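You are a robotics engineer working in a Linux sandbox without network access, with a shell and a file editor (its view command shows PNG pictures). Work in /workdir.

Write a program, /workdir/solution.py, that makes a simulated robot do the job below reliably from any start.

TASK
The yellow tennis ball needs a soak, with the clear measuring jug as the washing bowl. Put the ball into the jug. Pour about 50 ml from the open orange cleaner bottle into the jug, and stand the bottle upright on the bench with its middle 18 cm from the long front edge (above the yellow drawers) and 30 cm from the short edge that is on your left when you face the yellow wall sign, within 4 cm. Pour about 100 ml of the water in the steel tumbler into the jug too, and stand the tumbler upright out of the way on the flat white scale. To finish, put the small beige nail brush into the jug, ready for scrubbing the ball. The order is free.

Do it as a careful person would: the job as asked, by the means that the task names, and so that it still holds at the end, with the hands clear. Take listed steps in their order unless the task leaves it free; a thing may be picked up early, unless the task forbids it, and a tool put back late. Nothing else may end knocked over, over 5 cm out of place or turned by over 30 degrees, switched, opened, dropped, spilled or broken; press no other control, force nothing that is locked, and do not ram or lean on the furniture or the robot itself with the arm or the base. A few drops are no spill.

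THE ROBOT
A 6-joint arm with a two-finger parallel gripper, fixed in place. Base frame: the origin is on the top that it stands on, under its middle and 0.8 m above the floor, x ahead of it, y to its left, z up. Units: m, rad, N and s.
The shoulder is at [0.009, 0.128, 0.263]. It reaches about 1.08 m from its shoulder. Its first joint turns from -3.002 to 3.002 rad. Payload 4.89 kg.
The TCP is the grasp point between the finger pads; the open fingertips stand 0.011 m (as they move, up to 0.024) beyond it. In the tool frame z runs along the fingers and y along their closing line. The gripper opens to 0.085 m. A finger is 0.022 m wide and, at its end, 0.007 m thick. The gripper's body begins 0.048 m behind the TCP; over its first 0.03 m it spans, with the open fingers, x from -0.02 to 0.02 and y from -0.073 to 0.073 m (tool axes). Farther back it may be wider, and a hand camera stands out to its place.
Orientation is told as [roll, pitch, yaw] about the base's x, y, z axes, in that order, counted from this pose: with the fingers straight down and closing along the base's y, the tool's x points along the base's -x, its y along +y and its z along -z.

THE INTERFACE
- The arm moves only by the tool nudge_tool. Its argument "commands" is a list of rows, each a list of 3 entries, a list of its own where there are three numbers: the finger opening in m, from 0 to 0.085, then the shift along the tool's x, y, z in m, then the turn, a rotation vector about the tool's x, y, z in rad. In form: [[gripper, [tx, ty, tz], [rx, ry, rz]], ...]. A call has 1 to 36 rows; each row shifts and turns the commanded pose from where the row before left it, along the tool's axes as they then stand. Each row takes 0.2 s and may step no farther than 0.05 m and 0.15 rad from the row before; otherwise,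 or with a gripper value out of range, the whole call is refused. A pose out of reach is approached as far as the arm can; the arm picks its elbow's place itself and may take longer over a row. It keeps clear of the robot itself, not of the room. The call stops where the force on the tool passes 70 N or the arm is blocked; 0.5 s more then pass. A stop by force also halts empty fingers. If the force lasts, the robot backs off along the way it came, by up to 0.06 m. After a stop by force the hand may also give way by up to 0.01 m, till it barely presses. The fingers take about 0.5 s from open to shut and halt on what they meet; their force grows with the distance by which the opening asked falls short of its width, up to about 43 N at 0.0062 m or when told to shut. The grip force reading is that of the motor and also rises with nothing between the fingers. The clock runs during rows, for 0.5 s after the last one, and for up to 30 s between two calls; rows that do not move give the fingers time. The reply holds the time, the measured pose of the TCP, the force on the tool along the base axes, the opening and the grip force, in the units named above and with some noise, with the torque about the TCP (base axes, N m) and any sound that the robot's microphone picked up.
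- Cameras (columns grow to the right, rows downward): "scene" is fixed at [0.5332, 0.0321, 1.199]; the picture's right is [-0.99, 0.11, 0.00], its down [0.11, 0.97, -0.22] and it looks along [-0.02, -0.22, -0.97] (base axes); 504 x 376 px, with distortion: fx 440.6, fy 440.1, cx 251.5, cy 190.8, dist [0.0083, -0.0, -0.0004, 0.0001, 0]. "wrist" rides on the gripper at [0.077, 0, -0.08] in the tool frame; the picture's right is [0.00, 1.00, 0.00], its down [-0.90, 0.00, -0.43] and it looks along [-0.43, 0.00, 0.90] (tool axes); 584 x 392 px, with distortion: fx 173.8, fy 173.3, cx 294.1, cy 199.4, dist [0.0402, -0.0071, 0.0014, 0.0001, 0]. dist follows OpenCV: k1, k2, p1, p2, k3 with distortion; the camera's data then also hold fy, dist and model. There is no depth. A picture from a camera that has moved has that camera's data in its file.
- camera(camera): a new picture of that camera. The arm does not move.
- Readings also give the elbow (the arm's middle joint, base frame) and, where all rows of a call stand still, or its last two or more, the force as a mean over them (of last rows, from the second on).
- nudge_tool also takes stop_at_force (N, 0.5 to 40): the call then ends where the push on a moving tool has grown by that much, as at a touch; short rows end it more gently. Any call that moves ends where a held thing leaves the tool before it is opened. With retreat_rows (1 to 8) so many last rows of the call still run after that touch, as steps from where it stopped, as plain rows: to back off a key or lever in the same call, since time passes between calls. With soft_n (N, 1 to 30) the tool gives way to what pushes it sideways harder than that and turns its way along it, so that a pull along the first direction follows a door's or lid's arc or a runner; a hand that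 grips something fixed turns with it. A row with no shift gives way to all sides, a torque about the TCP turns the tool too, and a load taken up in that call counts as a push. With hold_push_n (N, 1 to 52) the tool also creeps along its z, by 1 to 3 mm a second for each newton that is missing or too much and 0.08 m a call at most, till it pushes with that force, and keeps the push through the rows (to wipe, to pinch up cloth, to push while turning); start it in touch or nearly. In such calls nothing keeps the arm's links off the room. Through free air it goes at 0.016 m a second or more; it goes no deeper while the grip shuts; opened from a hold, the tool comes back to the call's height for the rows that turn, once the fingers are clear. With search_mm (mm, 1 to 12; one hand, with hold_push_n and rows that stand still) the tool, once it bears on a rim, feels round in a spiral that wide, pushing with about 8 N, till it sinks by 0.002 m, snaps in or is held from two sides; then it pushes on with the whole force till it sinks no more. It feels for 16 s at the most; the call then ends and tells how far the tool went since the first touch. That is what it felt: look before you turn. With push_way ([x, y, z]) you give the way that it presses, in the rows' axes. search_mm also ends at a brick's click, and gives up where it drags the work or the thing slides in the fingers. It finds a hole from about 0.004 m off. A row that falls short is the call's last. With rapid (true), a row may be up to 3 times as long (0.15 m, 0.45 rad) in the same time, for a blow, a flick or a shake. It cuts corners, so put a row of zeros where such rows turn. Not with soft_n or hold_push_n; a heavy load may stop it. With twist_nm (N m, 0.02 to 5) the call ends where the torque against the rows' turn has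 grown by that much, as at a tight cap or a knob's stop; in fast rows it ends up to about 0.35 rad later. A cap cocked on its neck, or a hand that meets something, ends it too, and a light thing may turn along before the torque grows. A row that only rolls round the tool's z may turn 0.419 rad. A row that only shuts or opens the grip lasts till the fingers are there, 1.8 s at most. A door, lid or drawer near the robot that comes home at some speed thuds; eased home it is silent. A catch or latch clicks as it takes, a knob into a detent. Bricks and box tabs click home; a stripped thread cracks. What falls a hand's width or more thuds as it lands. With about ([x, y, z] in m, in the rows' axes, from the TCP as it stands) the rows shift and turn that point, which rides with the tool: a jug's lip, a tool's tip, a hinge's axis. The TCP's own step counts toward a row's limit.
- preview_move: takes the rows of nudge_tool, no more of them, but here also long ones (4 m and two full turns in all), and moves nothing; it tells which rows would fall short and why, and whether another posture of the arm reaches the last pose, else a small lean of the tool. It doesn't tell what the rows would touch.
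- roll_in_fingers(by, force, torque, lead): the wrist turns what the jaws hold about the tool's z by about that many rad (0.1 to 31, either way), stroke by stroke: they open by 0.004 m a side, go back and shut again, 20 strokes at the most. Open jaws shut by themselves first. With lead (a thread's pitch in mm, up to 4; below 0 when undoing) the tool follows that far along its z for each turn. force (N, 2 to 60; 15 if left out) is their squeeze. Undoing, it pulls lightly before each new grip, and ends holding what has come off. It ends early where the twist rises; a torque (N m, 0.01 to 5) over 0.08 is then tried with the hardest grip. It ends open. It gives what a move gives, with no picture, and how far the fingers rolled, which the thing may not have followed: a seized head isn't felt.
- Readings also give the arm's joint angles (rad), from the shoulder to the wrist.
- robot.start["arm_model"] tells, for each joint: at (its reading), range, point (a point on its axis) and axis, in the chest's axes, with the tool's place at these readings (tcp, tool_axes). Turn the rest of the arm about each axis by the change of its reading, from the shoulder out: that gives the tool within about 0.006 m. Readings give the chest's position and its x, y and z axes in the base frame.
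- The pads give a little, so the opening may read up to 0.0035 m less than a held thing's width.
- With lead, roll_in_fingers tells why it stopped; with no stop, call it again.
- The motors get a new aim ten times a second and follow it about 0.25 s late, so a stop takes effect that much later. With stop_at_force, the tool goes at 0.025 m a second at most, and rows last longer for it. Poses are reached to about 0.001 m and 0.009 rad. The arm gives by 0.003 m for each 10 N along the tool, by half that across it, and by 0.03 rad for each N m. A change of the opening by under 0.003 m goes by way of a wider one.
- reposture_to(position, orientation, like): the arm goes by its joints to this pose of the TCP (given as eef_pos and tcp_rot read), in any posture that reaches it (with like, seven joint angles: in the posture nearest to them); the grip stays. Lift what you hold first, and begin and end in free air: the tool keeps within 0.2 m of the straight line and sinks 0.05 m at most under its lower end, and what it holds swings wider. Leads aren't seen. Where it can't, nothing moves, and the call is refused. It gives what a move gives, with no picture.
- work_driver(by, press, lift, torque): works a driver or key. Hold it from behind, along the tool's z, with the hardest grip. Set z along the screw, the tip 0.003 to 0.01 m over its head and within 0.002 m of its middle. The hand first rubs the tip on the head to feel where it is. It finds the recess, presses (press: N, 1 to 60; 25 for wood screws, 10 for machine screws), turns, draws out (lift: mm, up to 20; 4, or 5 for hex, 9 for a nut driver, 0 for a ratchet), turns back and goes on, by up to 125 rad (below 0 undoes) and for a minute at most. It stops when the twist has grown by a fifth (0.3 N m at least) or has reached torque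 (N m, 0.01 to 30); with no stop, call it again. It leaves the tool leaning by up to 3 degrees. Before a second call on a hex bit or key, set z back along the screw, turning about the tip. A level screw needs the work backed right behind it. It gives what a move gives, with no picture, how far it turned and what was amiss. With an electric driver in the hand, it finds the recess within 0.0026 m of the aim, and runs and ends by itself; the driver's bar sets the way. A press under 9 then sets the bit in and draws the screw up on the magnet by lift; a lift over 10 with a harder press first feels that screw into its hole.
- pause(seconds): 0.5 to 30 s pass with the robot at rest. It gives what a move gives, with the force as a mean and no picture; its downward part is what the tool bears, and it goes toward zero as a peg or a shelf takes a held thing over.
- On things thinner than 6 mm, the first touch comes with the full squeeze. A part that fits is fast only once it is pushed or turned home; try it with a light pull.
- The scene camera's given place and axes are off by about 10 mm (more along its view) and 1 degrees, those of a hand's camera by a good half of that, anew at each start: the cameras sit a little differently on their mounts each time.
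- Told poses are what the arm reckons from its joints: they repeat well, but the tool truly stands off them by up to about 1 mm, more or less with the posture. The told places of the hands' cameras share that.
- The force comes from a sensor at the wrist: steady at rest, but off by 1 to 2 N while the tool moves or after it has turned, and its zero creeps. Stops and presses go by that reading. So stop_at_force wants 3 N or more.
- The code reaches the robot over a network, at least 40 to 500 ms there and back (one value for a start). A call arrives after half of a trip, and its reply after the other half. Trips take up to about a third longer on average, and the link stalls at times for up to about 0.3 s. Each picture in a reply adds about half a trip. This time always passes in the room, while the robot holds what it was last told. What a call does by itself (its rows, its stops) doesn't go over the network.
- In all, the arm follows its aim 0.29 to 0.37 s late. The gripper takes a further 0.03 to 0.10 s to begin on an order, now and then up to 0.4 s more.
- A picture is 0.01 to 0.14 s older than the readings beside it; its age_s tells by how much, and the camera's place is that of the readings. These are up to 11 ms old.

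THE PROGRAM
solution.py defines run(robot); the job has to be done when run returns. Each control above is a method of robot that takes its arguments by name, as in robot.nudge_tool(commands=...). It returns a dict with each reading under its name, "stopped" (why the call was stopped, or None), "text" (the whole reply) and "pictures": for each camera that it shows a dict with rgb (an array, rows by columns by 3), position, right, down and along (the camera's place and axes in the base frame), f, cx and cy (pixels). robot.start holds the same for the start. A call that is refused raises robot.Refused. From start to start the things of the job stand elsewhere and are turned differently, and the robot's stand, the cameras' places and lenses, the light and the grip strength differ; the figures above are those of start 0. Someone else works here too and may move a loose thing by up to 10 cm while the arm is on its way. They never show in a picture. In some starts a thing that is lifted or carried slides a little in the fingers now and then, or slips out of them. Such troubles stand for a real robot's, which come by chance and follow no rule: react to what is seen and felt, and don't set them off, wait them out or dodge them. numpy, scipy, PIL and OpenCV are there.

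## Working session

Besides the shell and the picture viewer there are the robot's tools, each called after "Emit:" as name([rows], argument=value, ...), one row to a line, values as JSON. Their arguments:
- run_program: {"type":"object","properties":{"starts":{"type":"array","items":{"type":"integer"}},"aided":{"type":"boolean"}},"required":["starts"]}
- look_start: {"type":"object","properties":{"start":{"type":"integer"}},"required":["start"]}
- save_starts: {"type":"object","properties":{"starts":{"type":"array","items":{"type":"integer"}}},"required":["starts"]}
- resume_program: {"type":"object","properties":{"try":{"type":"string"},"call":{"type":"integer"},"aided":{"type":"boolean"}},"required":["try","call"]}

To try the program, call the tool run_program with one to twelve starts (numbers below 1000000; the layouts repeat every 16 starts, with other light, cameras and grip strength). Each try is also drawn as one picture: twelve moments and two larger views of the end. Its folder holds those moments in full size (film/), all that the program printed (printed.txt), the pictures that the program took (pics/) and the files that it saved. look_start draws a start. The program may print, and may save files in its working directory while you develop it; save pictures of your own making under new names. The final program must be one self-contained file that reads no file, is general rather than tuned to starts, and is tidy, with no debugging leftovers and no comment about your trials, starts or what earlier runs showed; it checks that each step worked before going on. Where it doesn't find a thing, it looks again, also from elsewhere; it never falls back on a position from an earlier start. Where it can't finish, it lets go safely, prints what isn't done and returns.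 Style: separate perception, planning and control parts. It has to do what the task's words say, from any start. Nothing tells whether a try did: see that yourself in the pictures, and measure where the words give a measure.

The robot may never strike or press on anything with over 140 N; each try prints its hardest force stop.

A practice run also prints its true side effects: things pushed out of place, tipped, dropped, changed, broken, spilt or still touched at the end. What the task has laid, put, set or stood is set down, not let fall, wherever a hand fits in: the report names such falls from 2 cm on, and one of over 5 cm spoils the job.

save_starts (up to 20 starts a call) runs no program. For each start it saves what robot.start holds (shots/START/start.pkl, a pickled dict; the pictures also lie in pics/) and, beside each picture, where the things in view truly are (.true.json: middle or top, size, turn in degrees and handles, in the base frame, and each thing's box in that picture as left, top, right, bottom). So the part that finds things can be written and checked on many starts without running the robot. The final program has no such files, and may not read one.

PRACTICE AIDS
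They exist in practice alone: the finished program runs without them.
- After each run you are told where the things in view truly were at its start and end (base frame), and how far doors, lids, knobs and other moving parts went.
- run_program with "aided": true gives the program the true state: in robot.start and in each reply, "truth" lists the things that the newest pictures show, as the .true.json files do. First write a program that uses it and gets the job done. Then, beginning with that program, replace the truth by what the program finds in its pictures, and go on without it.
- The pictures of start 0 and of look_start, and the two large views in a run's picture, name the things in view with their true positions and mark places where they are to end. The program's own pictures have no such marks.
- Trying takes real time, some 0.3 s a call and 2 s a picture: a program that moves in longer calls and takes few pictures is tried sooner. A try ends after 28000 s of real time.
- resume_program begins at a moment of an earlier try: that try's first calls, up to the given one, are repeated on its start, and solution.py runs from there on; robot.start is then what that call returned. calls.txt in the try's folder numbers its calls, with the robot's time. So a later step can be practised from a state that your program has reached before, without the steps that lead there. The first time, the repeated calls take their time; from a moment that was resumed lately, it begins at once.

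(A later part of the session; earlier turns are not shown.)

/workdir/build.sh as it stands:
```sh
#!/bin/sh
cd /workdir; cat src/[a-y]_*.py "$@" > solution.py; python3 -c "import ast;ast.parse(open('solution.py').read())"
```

View /workdir/tmp/a.png

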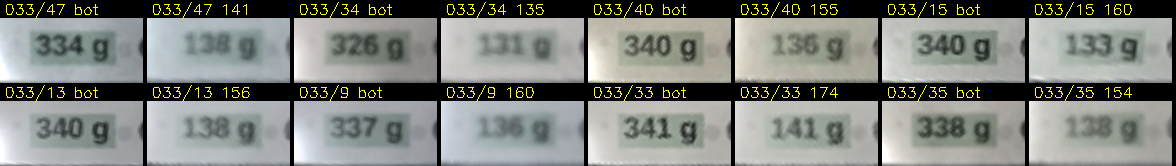

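```bash
cd /workdir && sed -n 26,200p src/a_geom.py; sed -n 84,200p src/b_view.py; cat src/c_bench.py
```

```text
CAMERA_PITCH = 25 * DEG  # at this lean of the hand its camera looks straight down


class Failure(Exception):
    """A step cannot be done, or its check shows that it did not work."""


class NoRoom(Failure):
    """No pose or way is in reach and clear."""


class Mishap(Failure):
    """Something went otherwise than planned, and the step is worth another try."""


class NoWay(NoRoom, Mishap):
    """No way leads to a chosen pose, but another pose may do."""


def level(heading):
    """The level unit vector with this heading."""
    return np.array([math.cos(heading), math.sin(heading), 0.0])


def at_height(point, z):
    return np.array([point[0], point[1], z], float)


def bearing(vector):
    return math.atan2(vector[1], vector[0])


def wrap(angle):
    return (angle + math.pi) % math.tau - math.pi


def distance(a, b):
    """The distance of two points as seen from above."""
    return math.hypot(a[0] - b[0], a[1] - b[1])


def turn(rotation_vector):
    return Rotation.from_rotvec(rotation_vector).as_matrix()


def turn_between(first, second):
    """The rotation vector from one set of axes to another, in the first one's terms."""
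    return Rotation.from_matrix(first.T @ second).as_rotvec()


def ring(radius, z, count=24, other_radius=None):
    """Points on a level circle or ellipse around the z axis."""
    angle = np.arange(count) * math.tau / count
    across = radius if other_radius is None else other_radius
    return np.stack([radius * np.cos(angle), across * np.sin(angle), np.full(count, z)], -1)


def hand_axes(heading, lean, cant=0.0):
    ahead, right = level(heading), level(heading - math.pi / 2)
    up = UP * math.cos(cant) + right * math.sin(cant)
    return np.column_stack([ahead * math.cos(lean) + up * math.sin(lean),
                            right * math.cos(cant) - UP * math.sin(cant),
                            ahead * math.sin(lean) - up * math.cos(lean)])


@dataclass(frozen=True)
class Pose:
    """A hand pose.

    The fingers lean from straight down toward the heading, and the camera rides on that side.
    The cant tips the closing line out of the level.
    """
    position: np.ndarray
    heading: float
    lean: float
    cant: float = 0.0

    @classmethod
    def putting(cls, tool_point, place, *angles):
        """The pose that brings a point which rides with the tool to a place."""
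        return cls(place - hand_axes(*angles) @ tool_point, *angles)

    @classmethod
    def from_axes(cls, position, axes):
        heading = bearing(axes[:, 1]) + math.pi / 2
        x, _, z = level(heading) @ axes
        return cls(position, heading, math.atan2(z, x), -math.asin(axes[2, 1]))

    @property
    def angles(self):
        return np.array([self.heading, self.lean, self.cant])

    @property
    def axes(self):
        return hand_axes(self.heading, self.lean, self.cant)

    def to_base(self, tool_points):
        return self.position + tool_points @ self.axes.T

    def to_tool(self, points):
        return (points - self.position) @ self.axes

    def shifted(self, shift):
        return replace(self, position=self.position + shift)

    def backed_off(self, way, slope):
        """Moved up and back along a line that leans by the slope from the vertical."""
        return self.shifted(-way * hand_axes(self.heading, slope, self.cant)[:, 2])

    def raised_to(self, z):
        return replace(self, position=at_height(self.position, max(z, self.position[2])))

    def from_tool(self, tool_points):
        return self.hand_position + tool_points @ self.hand_axes.T

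    def depth(self, points):
        return (points - self.position) @ self.axes[:, 2]

    def _distort(self, x, y):
        k1, k2, p1, p2, k3 = self.distortion
        r2 = np.minimum(x * x + y * y, 5.0)
        scale = 1 + r2 * (k1 + r2 * (k2 + r2 * k3))
        return (scale, 2 * p1 * x * y + p2 * (r2 + 2 * x * x),
                p1 * (r2 + 2 * y * y) + 2 * p2 * x * y)

    def project(self, points):
        """The pixels of these points; what is behind the camera lands far off the picture."""
        local = (points - self.position) @ self.axes
        depth = np.maximum(local[..., 2], 1e-4)
        x, y = (np.clip(local[..., i] / depth, -50, 50) for i in (0, 1))
        scale, dx, dy = self._distort(x, y)
        return np.stack([x * scale + dx, y * scale + dy], -1) * self.focal + self.centre

    def rays(self, pixels):
        """Unit vectors from the camera through these pixels."""
        u, v = np.moveaxis((pixels - self.centre) / self.focal, -1, 0)
        x, y = u, v
        for _ in range(6):
            scale, dx, dy = self._distort(x, y)
            x, y = (u - dx) / scale, (v - dy) / scale
        rays = np.stack([x, y, np.ones_like(x)], -1) @ self.axes.T
        return rays / np.linalg.norm(rays, axis=-1, keepdims=True)

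    def on_plane(self, pixels, z=0.0):
        """Where these pixels meet a level plane; rays that miss it end far away."""
        rays = self.rays(pixels)
        reach = (self.position[2] - z) / np.maximum(-rays[..., 2], 1e-3)
        return self.position + rays * reach[..., None]

    def all_pixels(self):
        return np.dstack(np.indices(self.clear.shape)[::-1]).astype(float)

    def sample(self, image, points):
        """The values of an image of this view at these points, and 0 off the picture."""
        return sample_pixels(image, self.project(points))

    def sees(self, points):
        return self.sample(self.clear, points) > 0.99


def sample_pixels(image, pixels):
    flat = pixels.reshape(-1, 2).astype(np.float32)
    width = 1024
    padded = np.resize(flat, (-(-len(flat) // width), width, 2))
    values = cv2.remap(np.asarray(image, np.float32), padded, None, cv2.INTER_LINEAR)
    values = values.reshape((-1,) + image.shape[2:])[:len(flat)]
    return values.reshape(pixels.shape[:-1] + image.shape[2:])


def grid(low, high, step):
    """Points on the bench plane; the first index runs along x."""
    x, y = np.meshgrid(np.arange(low[0], high[0], step), np.arange(low[1], high[1], step),
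                       indexing="ij")
    return np.dstack([x, y, np.zeros_like(x)])


# ======================================================================================
# Perception: the bench and the camera's mount
# ======================================================================================

BENCH_LENGTH, BENCH_DEPTH = 1.40, 0.76


@dataclass(frozen=True)
class Bench:
    """The top, told from its front left corner as seen by someone who faces the wall sign."""
    corner: np.ndarray
    front: np.ndarray  # level, from the wall toward the front edge

    @property
    def left(self):
        return np.cross(self.front, UP)

    def point(self, from_left, from_front):
        return self.corner - from_left * self.left - from_front * self.front

    def from_left(self, points):
        return (self.corner - points) @ self.left

    def from_front(self, points):
        return (self.corner - points) @ self.front

    def holds(self, points, margin=0.0):
        along, across = self.from_left(points), self.from_front(points)
        return ((along > margin) & (along < BENCH_LENGTH - margin)
                & (across > margin) & (across < BENCH_DEPTH - margin))

    def cells(self, step):
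        along, across, _ = np.moveaxis(grid((0, 0), (BENCH_LENGTH, BENCH_DEPTH), step), -1, 0)
        return self.point(along[..., None], across[..., None])


def grey_level(view, points):
    """The log brightness at these points, and whether they show something grey."""
    rgb = view.sample(view.rgb, points) + 2
    brightness = rgb.mean(-1)
    return np.log(brightness), view.sees(points) & (np.ptp(rgb, axis=-1) < 0.4 * brightness)


def find_front_edge(views):
    """The longest straight drop from the light top to the dark floor: its normal and offset.

    This is the free long edge, above the drawers; the other one lies at the wall with the sign.
    """
    step = 0.005
    cells = grid((-1.3, -1.3), (1.5, 1.3), step)
    points, headings = [], []
    for view in views:
        light, grey = grey_level(view, cells)
        slope = np.dstack([ndimage.gaussian_filter(light, 2, order=o) for o in ((1, 0), (0, 1))])
        steepness = np.linalg.norm(slope, axis=-1)
        edge = grey & (steepness > 0.06)
        outward = np.pad(-slope[edge] / steepness[edge, None], ((0, 0), (0, 1)))
        (inside, grey_in), (near, grey_near), (far, grey_far) = (
            grey_level(view, cells[edge] + way * outward) for way in (-0.02, 0.02, 0.07))
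        drops = np.stack([inside - near, inside - far])
        keep = grey_in & grey_near & grey_far & ((drops > 0.42) & (drops < 1.15)).all(0)
        weight = steepness[edge][keep]
        points.append(np.column_stack([cells[edge][keep], weight]))
        headings.append(np.arctan2(outward[keep, 1], outward[keep, 0]))
    points, headings = np.vstack(points), np.concatenate(headings)
    best = (0.0, 0.0, 0.0)
    for heading in np.arange(0, 360, 0.25) * DEG:
        chosen = points[np.abs(wrap(headings - heading)) < 10 * DEG]
        votes, bounds = np.histogram(chosen[:, :3] @ level(heading), 400, (0, 0.8),
                                     weights=chosen[:, 3])
        votes = ndimage.gaussian_filter1d(votes, 3)
        best = max(best, (votes.max(), heading, bounds[votes.argmax()] + 0.001))
    if best[0] < 1.0:
        raise Failure("the bench's front edge is not in sight")
    return level(best[1]), best[2]


def find_bench(views, front, offset):
    """Refines a rough front edge and finds the short edge on the left."""
    front, offset = find_front_edge([v for v in views if v.position @ front < offset - 0.08])
    left = np.cross(front, UP)
    along, across, _ = np.moveaxis(grid((0, 0.02), (BENCH_LENGTH + 0.1, 0.66), 0.003), -1, 0)
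    cells = along[..., None] * left + (offset - across[..., None]) * front
    drops, counts = np.zeros(along.shape), np.zeros(along.shape)
    for view in views:
        (inside, grey_in), (outside, grey_out) = (
            grey_level(view, cells + way * left) for way in (-0.008, 0.008))
        drops += grey_in * grey_out * np.clip(inside - outside, -0.3, 0.3)
        counts += grey_in * grey_out
    profile = ndimage.gaussian_filter1d((drops / np.maximum(counts, 2)).mean(1), 2)
    if profile.max() < 0.08:
        raise Failure("the bench's left edge is not in sight")
    return Bench(along[profile.argmax(), 0] * left + offset * front, front)


class Colours:
    """A view's colours relative to the bench top, which takes out exposure and colour cast."""

    def __init__(self, view, bench):
        self.view = view
        self.over_bench = bench.holds(view.on_plane(view.all_pixels()), 0.008)
        brightness = view.rgb.mean(-1)
        grey = view.clear & self.over_bench & (np.ptp(view.rgb, axis=-1) < 0.3 * brightness)
        grey &= brightness > 0.5 * np.percentile(brightness[view.clear], 90)
        if grey.sum() > 1500:
            usual = np.percentile(brightness[grey], 65)
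            view.camera.bench_colour = np.median(
                view.rgb[grey & (np.abs(brightness - usual) < 0.1 * usual)], axis=0)
        self.rgb = view.rgb / view.camera.bench_colour
        self.hue, self.saturation, self.value = cv2.split(
            cv2.cvtColor(self.rgb, cv2.COLOR_RGB2HSV))
        red, green, blue = cv2.split(np.log(cv2.GaussianBlur(self.rgb, (0, 0), 1) + 0.02))
        self.green_tint = green - (red + blue) / 2

    def bare_bench(self):
        return self.over_bench & (self.saturation < 0.12) & (np.abs(self.value - 0.97) < 0.35)


def bench_marks(view, cells):
    """Stains and scratches on the bare top, as a picture in the bench plane."""
    light, grey = grey_level(view, cells)
    if not grey.any():
        return np.zeros_like(light), grey
    smooth = cv2.GaussianBlur(light, (0, 0), 3)
    rough = cv2.GaussianBlur(np.abs(light - smooth), (0, 0), 1.5) > 0.07
    bare = grey & ~rough & (np.abs(smooth - np.percentile(light[grey], 60)) < 0.35)
    bare = ndimage.binary_erosion(bare, iterations=4)
    return np.clip(cv2.GaussianBlur(light, (0, 0), 0.8) - smooth, -0.04, 0.04) * bare, bare


def peak_of(scores):
    """The place of the highest score to a part of a cell, or None if it lies on the border."""
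    i, j = np.unravel_index(scores.argmax(), scores.shape)
    if not (0 < i < scores.shape[0] - 1 and 0 < j < scores.shape[1] - 1):
        return None
    lines = scores[i - 1:i + 2, j], scores[i, j - 1:j + 2]
    return np.array([i, j]) + [(a - c) / (2 * (a - 2 * b + c) - 1e-9) for a, b, c in lines]


def match_marks(views, bench, search, step=0.0025, size=28):
    """Pixel pairs that show the same spot of the top, as {(view, view): [pixels, pixels]}."""
    cells = bench.cells(step)
    marks = [bench_marks(view, cells) for view in views]
    directions = -step * np.array([bench.left, bench.front])
    matches = {}
    for i in range(search, cells.shape[0] - size - search, 18):
        for j in range(search, cells.shape[1] - size - search, 18):
            patch = np.s_[i:i + size, j:j + size]
            wider = np.s_[i - search:i + size + search, j - search:j + size + search]
            seen = [k for k, (_, bare) in enumerate(marks) if bare[patch].mean() > 0.7]
            spot = cells[i + size // 2, j + size // 2]
            for a, b in zip(seen, seen[1:] + seen[:1]):
                scores = cv2.matchTemplate(marks[b][0][wider], marks[a][0][patch],
                                           cv2.TM_CCOEFF_NORMED)
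                peak = peak_of(scores)
                if a != b and peak is not None and scores.max() > 0.45:
                    other = spot + (peak - search) @ directions
                    matches.setdefault((a, b), []).append(
                        [views[a].project(spot), views[b].project(other)])
    return {pair: np.array(pixels).swapaxes(0, 1) for pair, pixels in matches.items()}


def calibrate_mount(camera, views, bench):
    """Finds the mount error at which all views agree on the marks of the top."""
    spread = np.array([0.005] * 3 + [0.012] * 3)

    def misfit(error):
        for view in views:
            view.place(error)
        gaps = [views[a].on_plane(first) - views[b].on_plane(second)
                for (a, b), (first, second) in matches.items()]
        return np.concatenate([np.vstack(gaps)[:, :2].ravel(), 0.0005 * error / spread])

    for search, tolerances in ((12, (0.006, 0.002)), (4, (0.001,))):
        matches = match_marks(views, bench, search)
        if sum(pixels.shape[1] for pixels in matches.values()) < 30:
            raise Failure("too few marks on the bench to calibrate the hand's camera")
        for tolerance in tolerances:
            fit = optimize.least_squares(misfit, camera.mount_error, loss="cauchy",
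                                         f_scale=tolerance, x_scale=spread)
            camera.mount_error = fit.x
        for view in views:
            view.update()
```

```bash
cd /workdir && cat src/d_things.py; ./build.sh; python3 -m pyflakes solution.py 2>&1 | head; cp -r src tmp/src_033
```

```text
# ======================================================================================
# Perception: the things of the job
# ======================================================================================

BALL_RADIUS = 0.033
BRUSH_SIZE = (0.095, 0.036, 0.034)
SCALE_SIZE = (0.22, 0.17, 0.018)
SCALE_PAN = np.array([-0.015, 0.0, SCALE_SIZE[2]])  # the middle of the part that weighs
BOTTLE_NECK, BOTTLE_HEIGHT, BOTTLE_LIP, BOTTLE_MOUTH = 0.217, 0.233, 0.248, 0.0165
TUMBLER_HEIGHT, TUMBLER_FOOT, TUMBLER_RIM = 0.106, 0.026, 0.0348
JUG_HEIGHT, JUG_FOOT, JUG_RIM = 0.145, 0.048, 0.06
JUG_HANDLE = np.array([[0.072, 0, 0.128], [0.084, 0, 0.126], [0.094, 0, 0.116], [0.096, 0, 0.1],
                       [0.095, 0, 0.085], [0.094, 0, 0.07], [0.092, 0, 0.055], [0.09, 0, 0.04]])
TALLEST_CLUTTER = 0.3


def ramp(values, low, high):
    """0 up to low and 1 from high on; falling where high is the smaller one."""
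    return np.clip((values - low) / (high - low), 0, 1)


def band(values, low, high, soft):
    return ramp(values, low - soft, low) * ramp(values, high + soft, high)


def rounded_block(length, width, corner, bottom, top):
    circle = ring(corner, 0.0, 16)
    outline = circle + np.sign(circle.round(9)) * [length / 2 - corner, width / 2 - corner, 0]
    return np.vstack([outline + bottom * UP, outline + top * UP])


def ball_likeness(c):
    return band(c.hue, 58, 72, 5) * ramp(c.saturation, 0.2, 0.75) * ramp(c.value, 0.3, 0.5), True


def brush_likeness(c):
    tone = band(c.hue, 29, 36, 4) * ramp(c.saturation, 0.12, 0.42) * ramp(c.saturation, 0.7, 0.55)
    return tone * ramp(c.value, 0.4, 0.8), True


def bottle_likeness(c):
    return ramp(c.hue, 34, 29) * ramp(c.saturation, 0.25, 0.8) * ramp(c.value, 0.06, 0.12), True


def tumbler_likeness(c):
    olive = ramp(c.green_tint, 0.005, 0.025) * ramp(c.saturation * c.value, 0.2, 0.12)
    return olive * ramp(c.value, 0.85, 0.55), c.over_bench


def jug_likeness(c):
    bare = ndimage.binary_erosion(c.bare_bench(), iterations=2)
    return np.clip(c.green_tint / 0.013, -0.5, 1.5), bare


def filled_jug_likeness(c):
    """Counts a blue pool as part of the jug, which is safe where no other blue thing is near."""
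    blue = ndimage.binary_dilation(cleaner_likeness(c)[0] > 0.5)
    known = ndimage.binary_erosion(ndimage.binary_closing(c.bare_bench() | blue), iterations=2)
    return np.where(blue, 1.0, jug_likeness(c)[0]), known


def scale_likeness(c):
    white = ramp(c.value, 1.0, 1.3) * ramp(c.saturation, 0.25, 0.15)
    return ndimage.grey_closing(white, 15), True


def cleaner_likeness(c):
    return band(c.hue, 195, 245, 10) * ramp(c.saturation, 0.1, 0.25), True


@dataclass(frozen=True, eq=False)
class Kind:
    """What a thing looks like. Its own axes stand on the bench, with x along its length."""
    name: str
    hulls: list  # convex bodies that make up the outline
    core: np.ndarray  # points that are inside it however it is turned
    likeness: object  # Colours -> (how much each pixel looks like it, where that can be told)
    turns: int = 0  # the turns to start a search from; none for a round thing
    faintest: float = 0.25  # the least match that it gives in a single picture


BALL = Kind("ball", [np.vstack([ring(BALL_RADIUS * math.sin(a), BALL_RADIUS * (1 - math.cos(a)), 32)
                                for a in np.linspace(0.1, math.pi - 0.1, 16)])],
            ring(0.02, BALL_RADIUS, 6), ball_likeness)
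BRUSH = Kind("brush", [rounded_block(*BRUSH_SIZE[:2], 0.012, 0.014, BRUSH_SIZE[2] - 0.001)],
             ring(0.012, 0.028, 6), brush_likeness, 6)
BOTTLE = Kind("bottle",
              [np.vstack([ring(a, z, 32, b) for z, a, b in (
                  (0.003, 0.047, 0.029), (0.02, 0.05, 0.031), (0.15, 0.05, 0.031),
                  (0.18, 0.038, 0.026), (0.21, 0.018, 0.017))]),
               np.vstack([ring(BOTTLE_MOUTH, 0.2), ring(BOTTLE_MOUTH, BOTTLE_HEIGHT)])],
              np.vstack([ring(0.012, z, 3) for z in (0.02, 0.14, 0.17, 0.2, 0.22)]),
              bottle_likeness, 4)
TUMBLER = Kind("tumbler",
               [np.vstack([ring(TUMBLER_FOOT, 0.0, 32), ring(TUMBLER_RIM, TUMBLER_HEIGHT, 32)])],
               np.vstack([ring(0.018, 0.015, 4), ring(0.022, 0.05, 4), ring(0.026, 0.1, 6)]),
               tumbler_likeness)
JUG = Kind("jug", [np.vstack([ring(JUG_FOOT, 0.0, 40), ring(JUG_RIM, JUG_HEIGHT, 40)])],
           np.vstack([ring(0.035, 0.01, 6), ring(0.04, 0.07, 6), ring(0.048, 0.135, 8)]),
           jug_likeness, faintest=0.13)
SCALE = Kind("scale", [rounded_block(*SCALE_SIZE[:2], 0.015, 0.008, SCALE_SIZE[2])],
             np.vstack([ring(0.035, SCALE_SIZE[2], 6), ring(0.07, SCALE_SIZE[2], 12)]),
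             scale_likeness, 6, faintest=0.13)


@dataclass(frozen=True)
class Thing:
    """A thing where it stands.

    The match is the contrast along its outline, or None where too little of that is in sight.
    """
    kind: Kind
    foot: np.ndarray
    yaw: float = 0.0
    match: float = None

    def to_base(self, own_points):
        return self.foot + own_points @ turn(self.yaw * UP).T

    def to_own(self, points):
        return (points - self.foot) @ turn(self.yaw * UP)

    def hulls(self):
        return [self.to_base(hull) for hull in self.kind.hulls]


def outline(view, hulls):
    """The points that draw the bodies' outline in a view, and its outward normals in pixels."""
    spacing = np.clip(view.depth(np.vstack(hulls)).mean() / 70, 0.002, 0.005)
    polygons, points, normals = [], [], []
    for hull in hulls:
        pixels = view.project(hull).astype(np.float32)
        order = cv2.convexHull(pixels, returnPoints=False)[:, 0]
        corners = hull[np.append(order, order[0])]
        way = np.append(0, np.cumsum(np.linalg.norm(np.diff(corners, axis=0), axis=1)))
        stations = np.arange(0, way[-1], spacing)
        line = np.column_stack([np.interp(stations, way, corners[:, i]) for i in range(3)])
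        tangent = view.project(np.roll(line, -1, 0)) - view.project(np.roll(line, 1, 0))
        tangent /= np.linalg.norm(tangent, axis=1, keepdims=True) + 1e-9
        polygons.append(pixels[order])
        points.append(line)
        normals.append(tangent[:, ::-1] * [1, -1])
    points, normals = np.vstack(points), np.vstack(normals)
    if len(hulls) > 1:
        outside = [all(cv2.pointPolygonTest(p, tuple(pixel), False) < 0 for p in polygons)
                   for pixel in view.project(points) + 1.5 * normals]
        points, normals = points[outside], normals[outside]
    return points, normals


class Finder:
    """Finds one kind of thing in a set of views by fitting its outline to them."""

    def __init__(self, kind, colours, other_likeness=None):
        self.kind = kind
        self.views = [c.view for c in colours]
        self.images = []
        for c in colours:
            likeness, known = (other_likeness or kind.likeness)(c)
            self.images.append(np.dstack([likeness, known & c.view.clear]).astype(np.float32))

    def search(self, cells, count=4):
        """The best match among the spots where the colours of all views agree most."""
        votes = np.zeros(cells.shape[:2])
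        weights = np.zeros(cells.shape[:2])
        for view, image in zip(self.views, self.images):
            likeness, known = np.moveaxis(view.sample(image, cells[:, :, None] + self.kind.core),
                                          -1, 0)
            votes += (np.minimum(likeness, 1) * known).mean(-1)
            weights += known.mean(-1)
        votes = ndimage.gaussian_filter(votes / (weights + 0.15 * len(self.views)), 0.8)
        peaks = np.argwhere(votes == ndimage.maximum_filter(votes, 7))
        peaks = sorted(map(tuple, peaks), key=lambda peak: -votes[peak])[:count]
        found = []
        for peak in (p for p in peaks if votes[p] >= 0.5 * votes[peaks[0]]):
            yaws = np.arange(max(self.kind.turns, 1)) * math.pi / max(self.kind.turns, 1)
            reach = max(0.024, 0.5 * self.kind.hulls[0][:, 0].max())
            rough = [self.fit(Thing(self.kind, cells[peak], yaw), reach) for yaw in yaws]
            found.append(self.refine(max(rough, key=lambda thing: thing.match or 0)))
        return max(found, key=lambda thing: thing.match or 0)

    def refine(self, thing):
        for reach in (0.016, 0.008, 0.004):
            thing = self.fit(thing, reach)
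        return thing

    def fit(self, thing, reach):
        """Moves a thing by about this reach at most, to where its outline has most contrast."""
        half, side = 12, 4
        offsets = np.arange(-half - side, half + side + 1) * reach / half
        kernel = np.concatenate([-np.ones(side), [0], np.ones(side)]) / side
        contrasts, slopes, counted = [], [], 0.0
        for view, image in zip(self.views, self.images):
            if view.depth(np.vstack(thing.hulls())).min() < 0.01:
                continue
            points, normals = outline(view, thing.hulls())
            pixels = view.project(points)
            scale = np.maximum(view.focal[0] / view.depth(points), 2.0 * half / side / reach)
            across = (offsets * scale[:, None])[..., None] * normals[:, None]
            likeness, known = np.moveaxis(sample_pixels(image, pixels[:, None] + across), -1, 0)
            usable = ndimage.minimum_filter1d(known, len(kernel))[:, side:-side] > 0.99
            contrasts.append(ndimage.convolve1d(likeness, kernel)[:, side:-side] * usable)
            counted += usable[:, half].sum()
            moves = [[1, 0, 0], [0, 1, 0]]
            if self.kind.turns:
                moves.append(np.cross(UP, points - thing.foot) / 0.05)
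            slopes.append(np.column_stack([
                ((view.project(points + 1e-4 * np.array(move)) - pixels) * normals).sum(1)
                for move in moves]) * (half / 1e-4 / scale[:, None]))
        if counted < 20:
            return replace(thing, match=None)
        contrasts, slopes = np.vstack(contrasts), np.vstack(slopes)
        rows = np.arange(len(slopes))

        def mismatch(move):
            return -ndimage.map_coordinates(contrasts, [rows, half + slopes @ move], order=1).sum()

        count = slopes.shape[1]
        simplex = np.vstack([np.zeros(count), 0.4 * np.eye(count)]) - 0.1
        best = optimize.minimize(mismatch, np.zeros(count), method="Nelder-Mead", options={
            "initial_simplex": simplex, "xatol": 0.01, "fatol": 1.0})
        x, y, spin = np.append(best.x, 0)[:3] * reach
        return Thing(self.kind, thing.foot + [x, y, 0], thing.yaw + spin / 0.05,
                     -best.fun / (counted + 10))


def handle_heading(jug, colours):
    """Which way the jug's handle points: where its tint shows outside the body's outline."""
    headings = np.arange(0, 360, 5) * DEG
    points = np.array([jug.foot + level(h) * JUG_HANDLE[:, :1] + UP * JUG_HANDLE[:, 2:]
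                       for h in headings])
    votes, weights = np.zeros(len(headings)), np.zeros(len(headings))
    for c in colours:
        likeness, known = jug_likeness(c)
        known = (known & c.view.clear).astype(np.uint8)
        body = cv2.convexHull(c.view.project(jug.hulls()[0]).round().astype(np.int32))
        cv2.fillConvexPoly(known, body, 0)
        seen = c.view.sample(ndimage.minimum_filter(known, 3), points)
        votes += (c.view.sample(likeness, points) * seen).sum(1)
        weights += seen.sum(1)
    return headings[np.argmax(votes / (weights + 10))]


def display_heading(scale, colours):
    """Which way the scale's display points: toward its darker end."""
    patch = grid((0.07, -0.04), (0.1, 0.04), 0.005).reshape(-1, 3) + SCALE_SIZE[2] * UP

    def whiteness(yaw):
        points = replace(scale, yaw=yaw).to_base(patch)
        values = np.concatenate([c.view.sample(c.value, points)[c.view.sees(points)]
                                 for c in colours])
        return values.sum() / (len(values) + 1)
    return min(scale.yaw, scale.yaw + math.pi, key=whiteness)


def find_thing(kind, colours, cells):
    """The best match for a kind of thing that stands on one of these cells."""
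    thing = Finder(kind, colours).search(cells)
    if kind is JUG:
        return replace(thing, yaw=handle_heading(thing, colours))
    if kind is SCALE:
        return replace(thing, yaw=display_heading(thing, colours))
    return thing


def area_in_jug(jug, colours, likeness, z):
    """The area that looks like something through the jug's mouth, taken at a height."""
    view = colours.view
    step = 0.002
    points = jug.foot + grid((-JUG_RIM, -JUG_RIM), (JUG_RIM, JUG_RIM), step) + z * UP
    inside = np.linalg.norm((points - jug.foot)[..., :2], axis=-1) < JUG_RIM - 0.006
    return (view.sample(likeness(colours)[0] * view.clear, points[inside]) > 0.4).sum() * step ** 2


def carve(views, backdrops, cells, step):
    """The height on each cell up to which the views do not look past whatever stands there."""
    heights = np.zeros(cells.shape[:2])
    standing = np.ones(cells.shape[:2], bool)
    for z in np.arange(step / 2, TALLEST_CLUTTER, step):
        points = cells[standing] + z * UP
        past = sum(view.sample(backdrop, points) for view, backdrop in zip(views, backdrops))
        standing[standing] = past < np.maximum(1.5, 0.22 * sum(v.sees(points) for v in views))
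        heights[standing] = z + step / 2
        if not standing.any():
            break
    return heights


def clutter_heights(colours, bench, step):
    """A height map of all that stands on the bench.

    Outlines alone put a tent over a flat thing. Such a thing is known by hiding none of the
    bench around it, and then counts as a low backdrop.
    """
    cells = bench.cells(step)
    views = [c.view for c in colours]
    plain = [c.view.clear & (c.saturation < 0.2) & (c.value > 0.42) for c in colours]
    plain = [ndimage.minimum_filter(ndimage.binary_opening(p, iterations=3), 2) for p in plain]
    in_sight = np.array([view.sees(cells) for view in views])
    bare = np.array([view.sample(p, cells) > 0.5 for view, p in zip(views, plain)])
    hidden = (in_sight & ~bare).sum(0) / np.maximum(in_sight.sum(0), 1)
    patches, count = ndimage.label(hidden > 0.7)
    flat = np.zeros(hidden.shape, bool)
    for patch in (patches == label for label in range(1, count + 1)):
        way = ndimage.distance_transform_edt(~patch) * step
        if patch.sum() * step ** 2 > 0.02 and hidden[(way > 0.01) & (way < 0.02)].mean() < 0.15:
            flat |= way < 0.01
    for view, backdrop in zip(views, plain):
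        spots = view.on_plane(view.all_pixels())
        index = np.dstack([bench.from_front(spots), bench.from_left(spots)]) / step
        backdrop |= view.clear & (sample_pixels(flat, index) > 0.5)
    heights = carve(views, [p.astype(np.float32) for p in plain], cells, step)
    return np.maximum(ndimage.grey_opening(heights, 2), 0.025 * flat)
python3.13: No module named pyflakes
```

```bash
cd /workdir && ./build.sh && grep -c -E "truth|pickle|open\(" solution.py; md5sum solution.py; wc -l solution.py
```

```text
0
8c96ea3e7a0eb24c5edb777f99936ffd  solution.py
2196 solution.py
```

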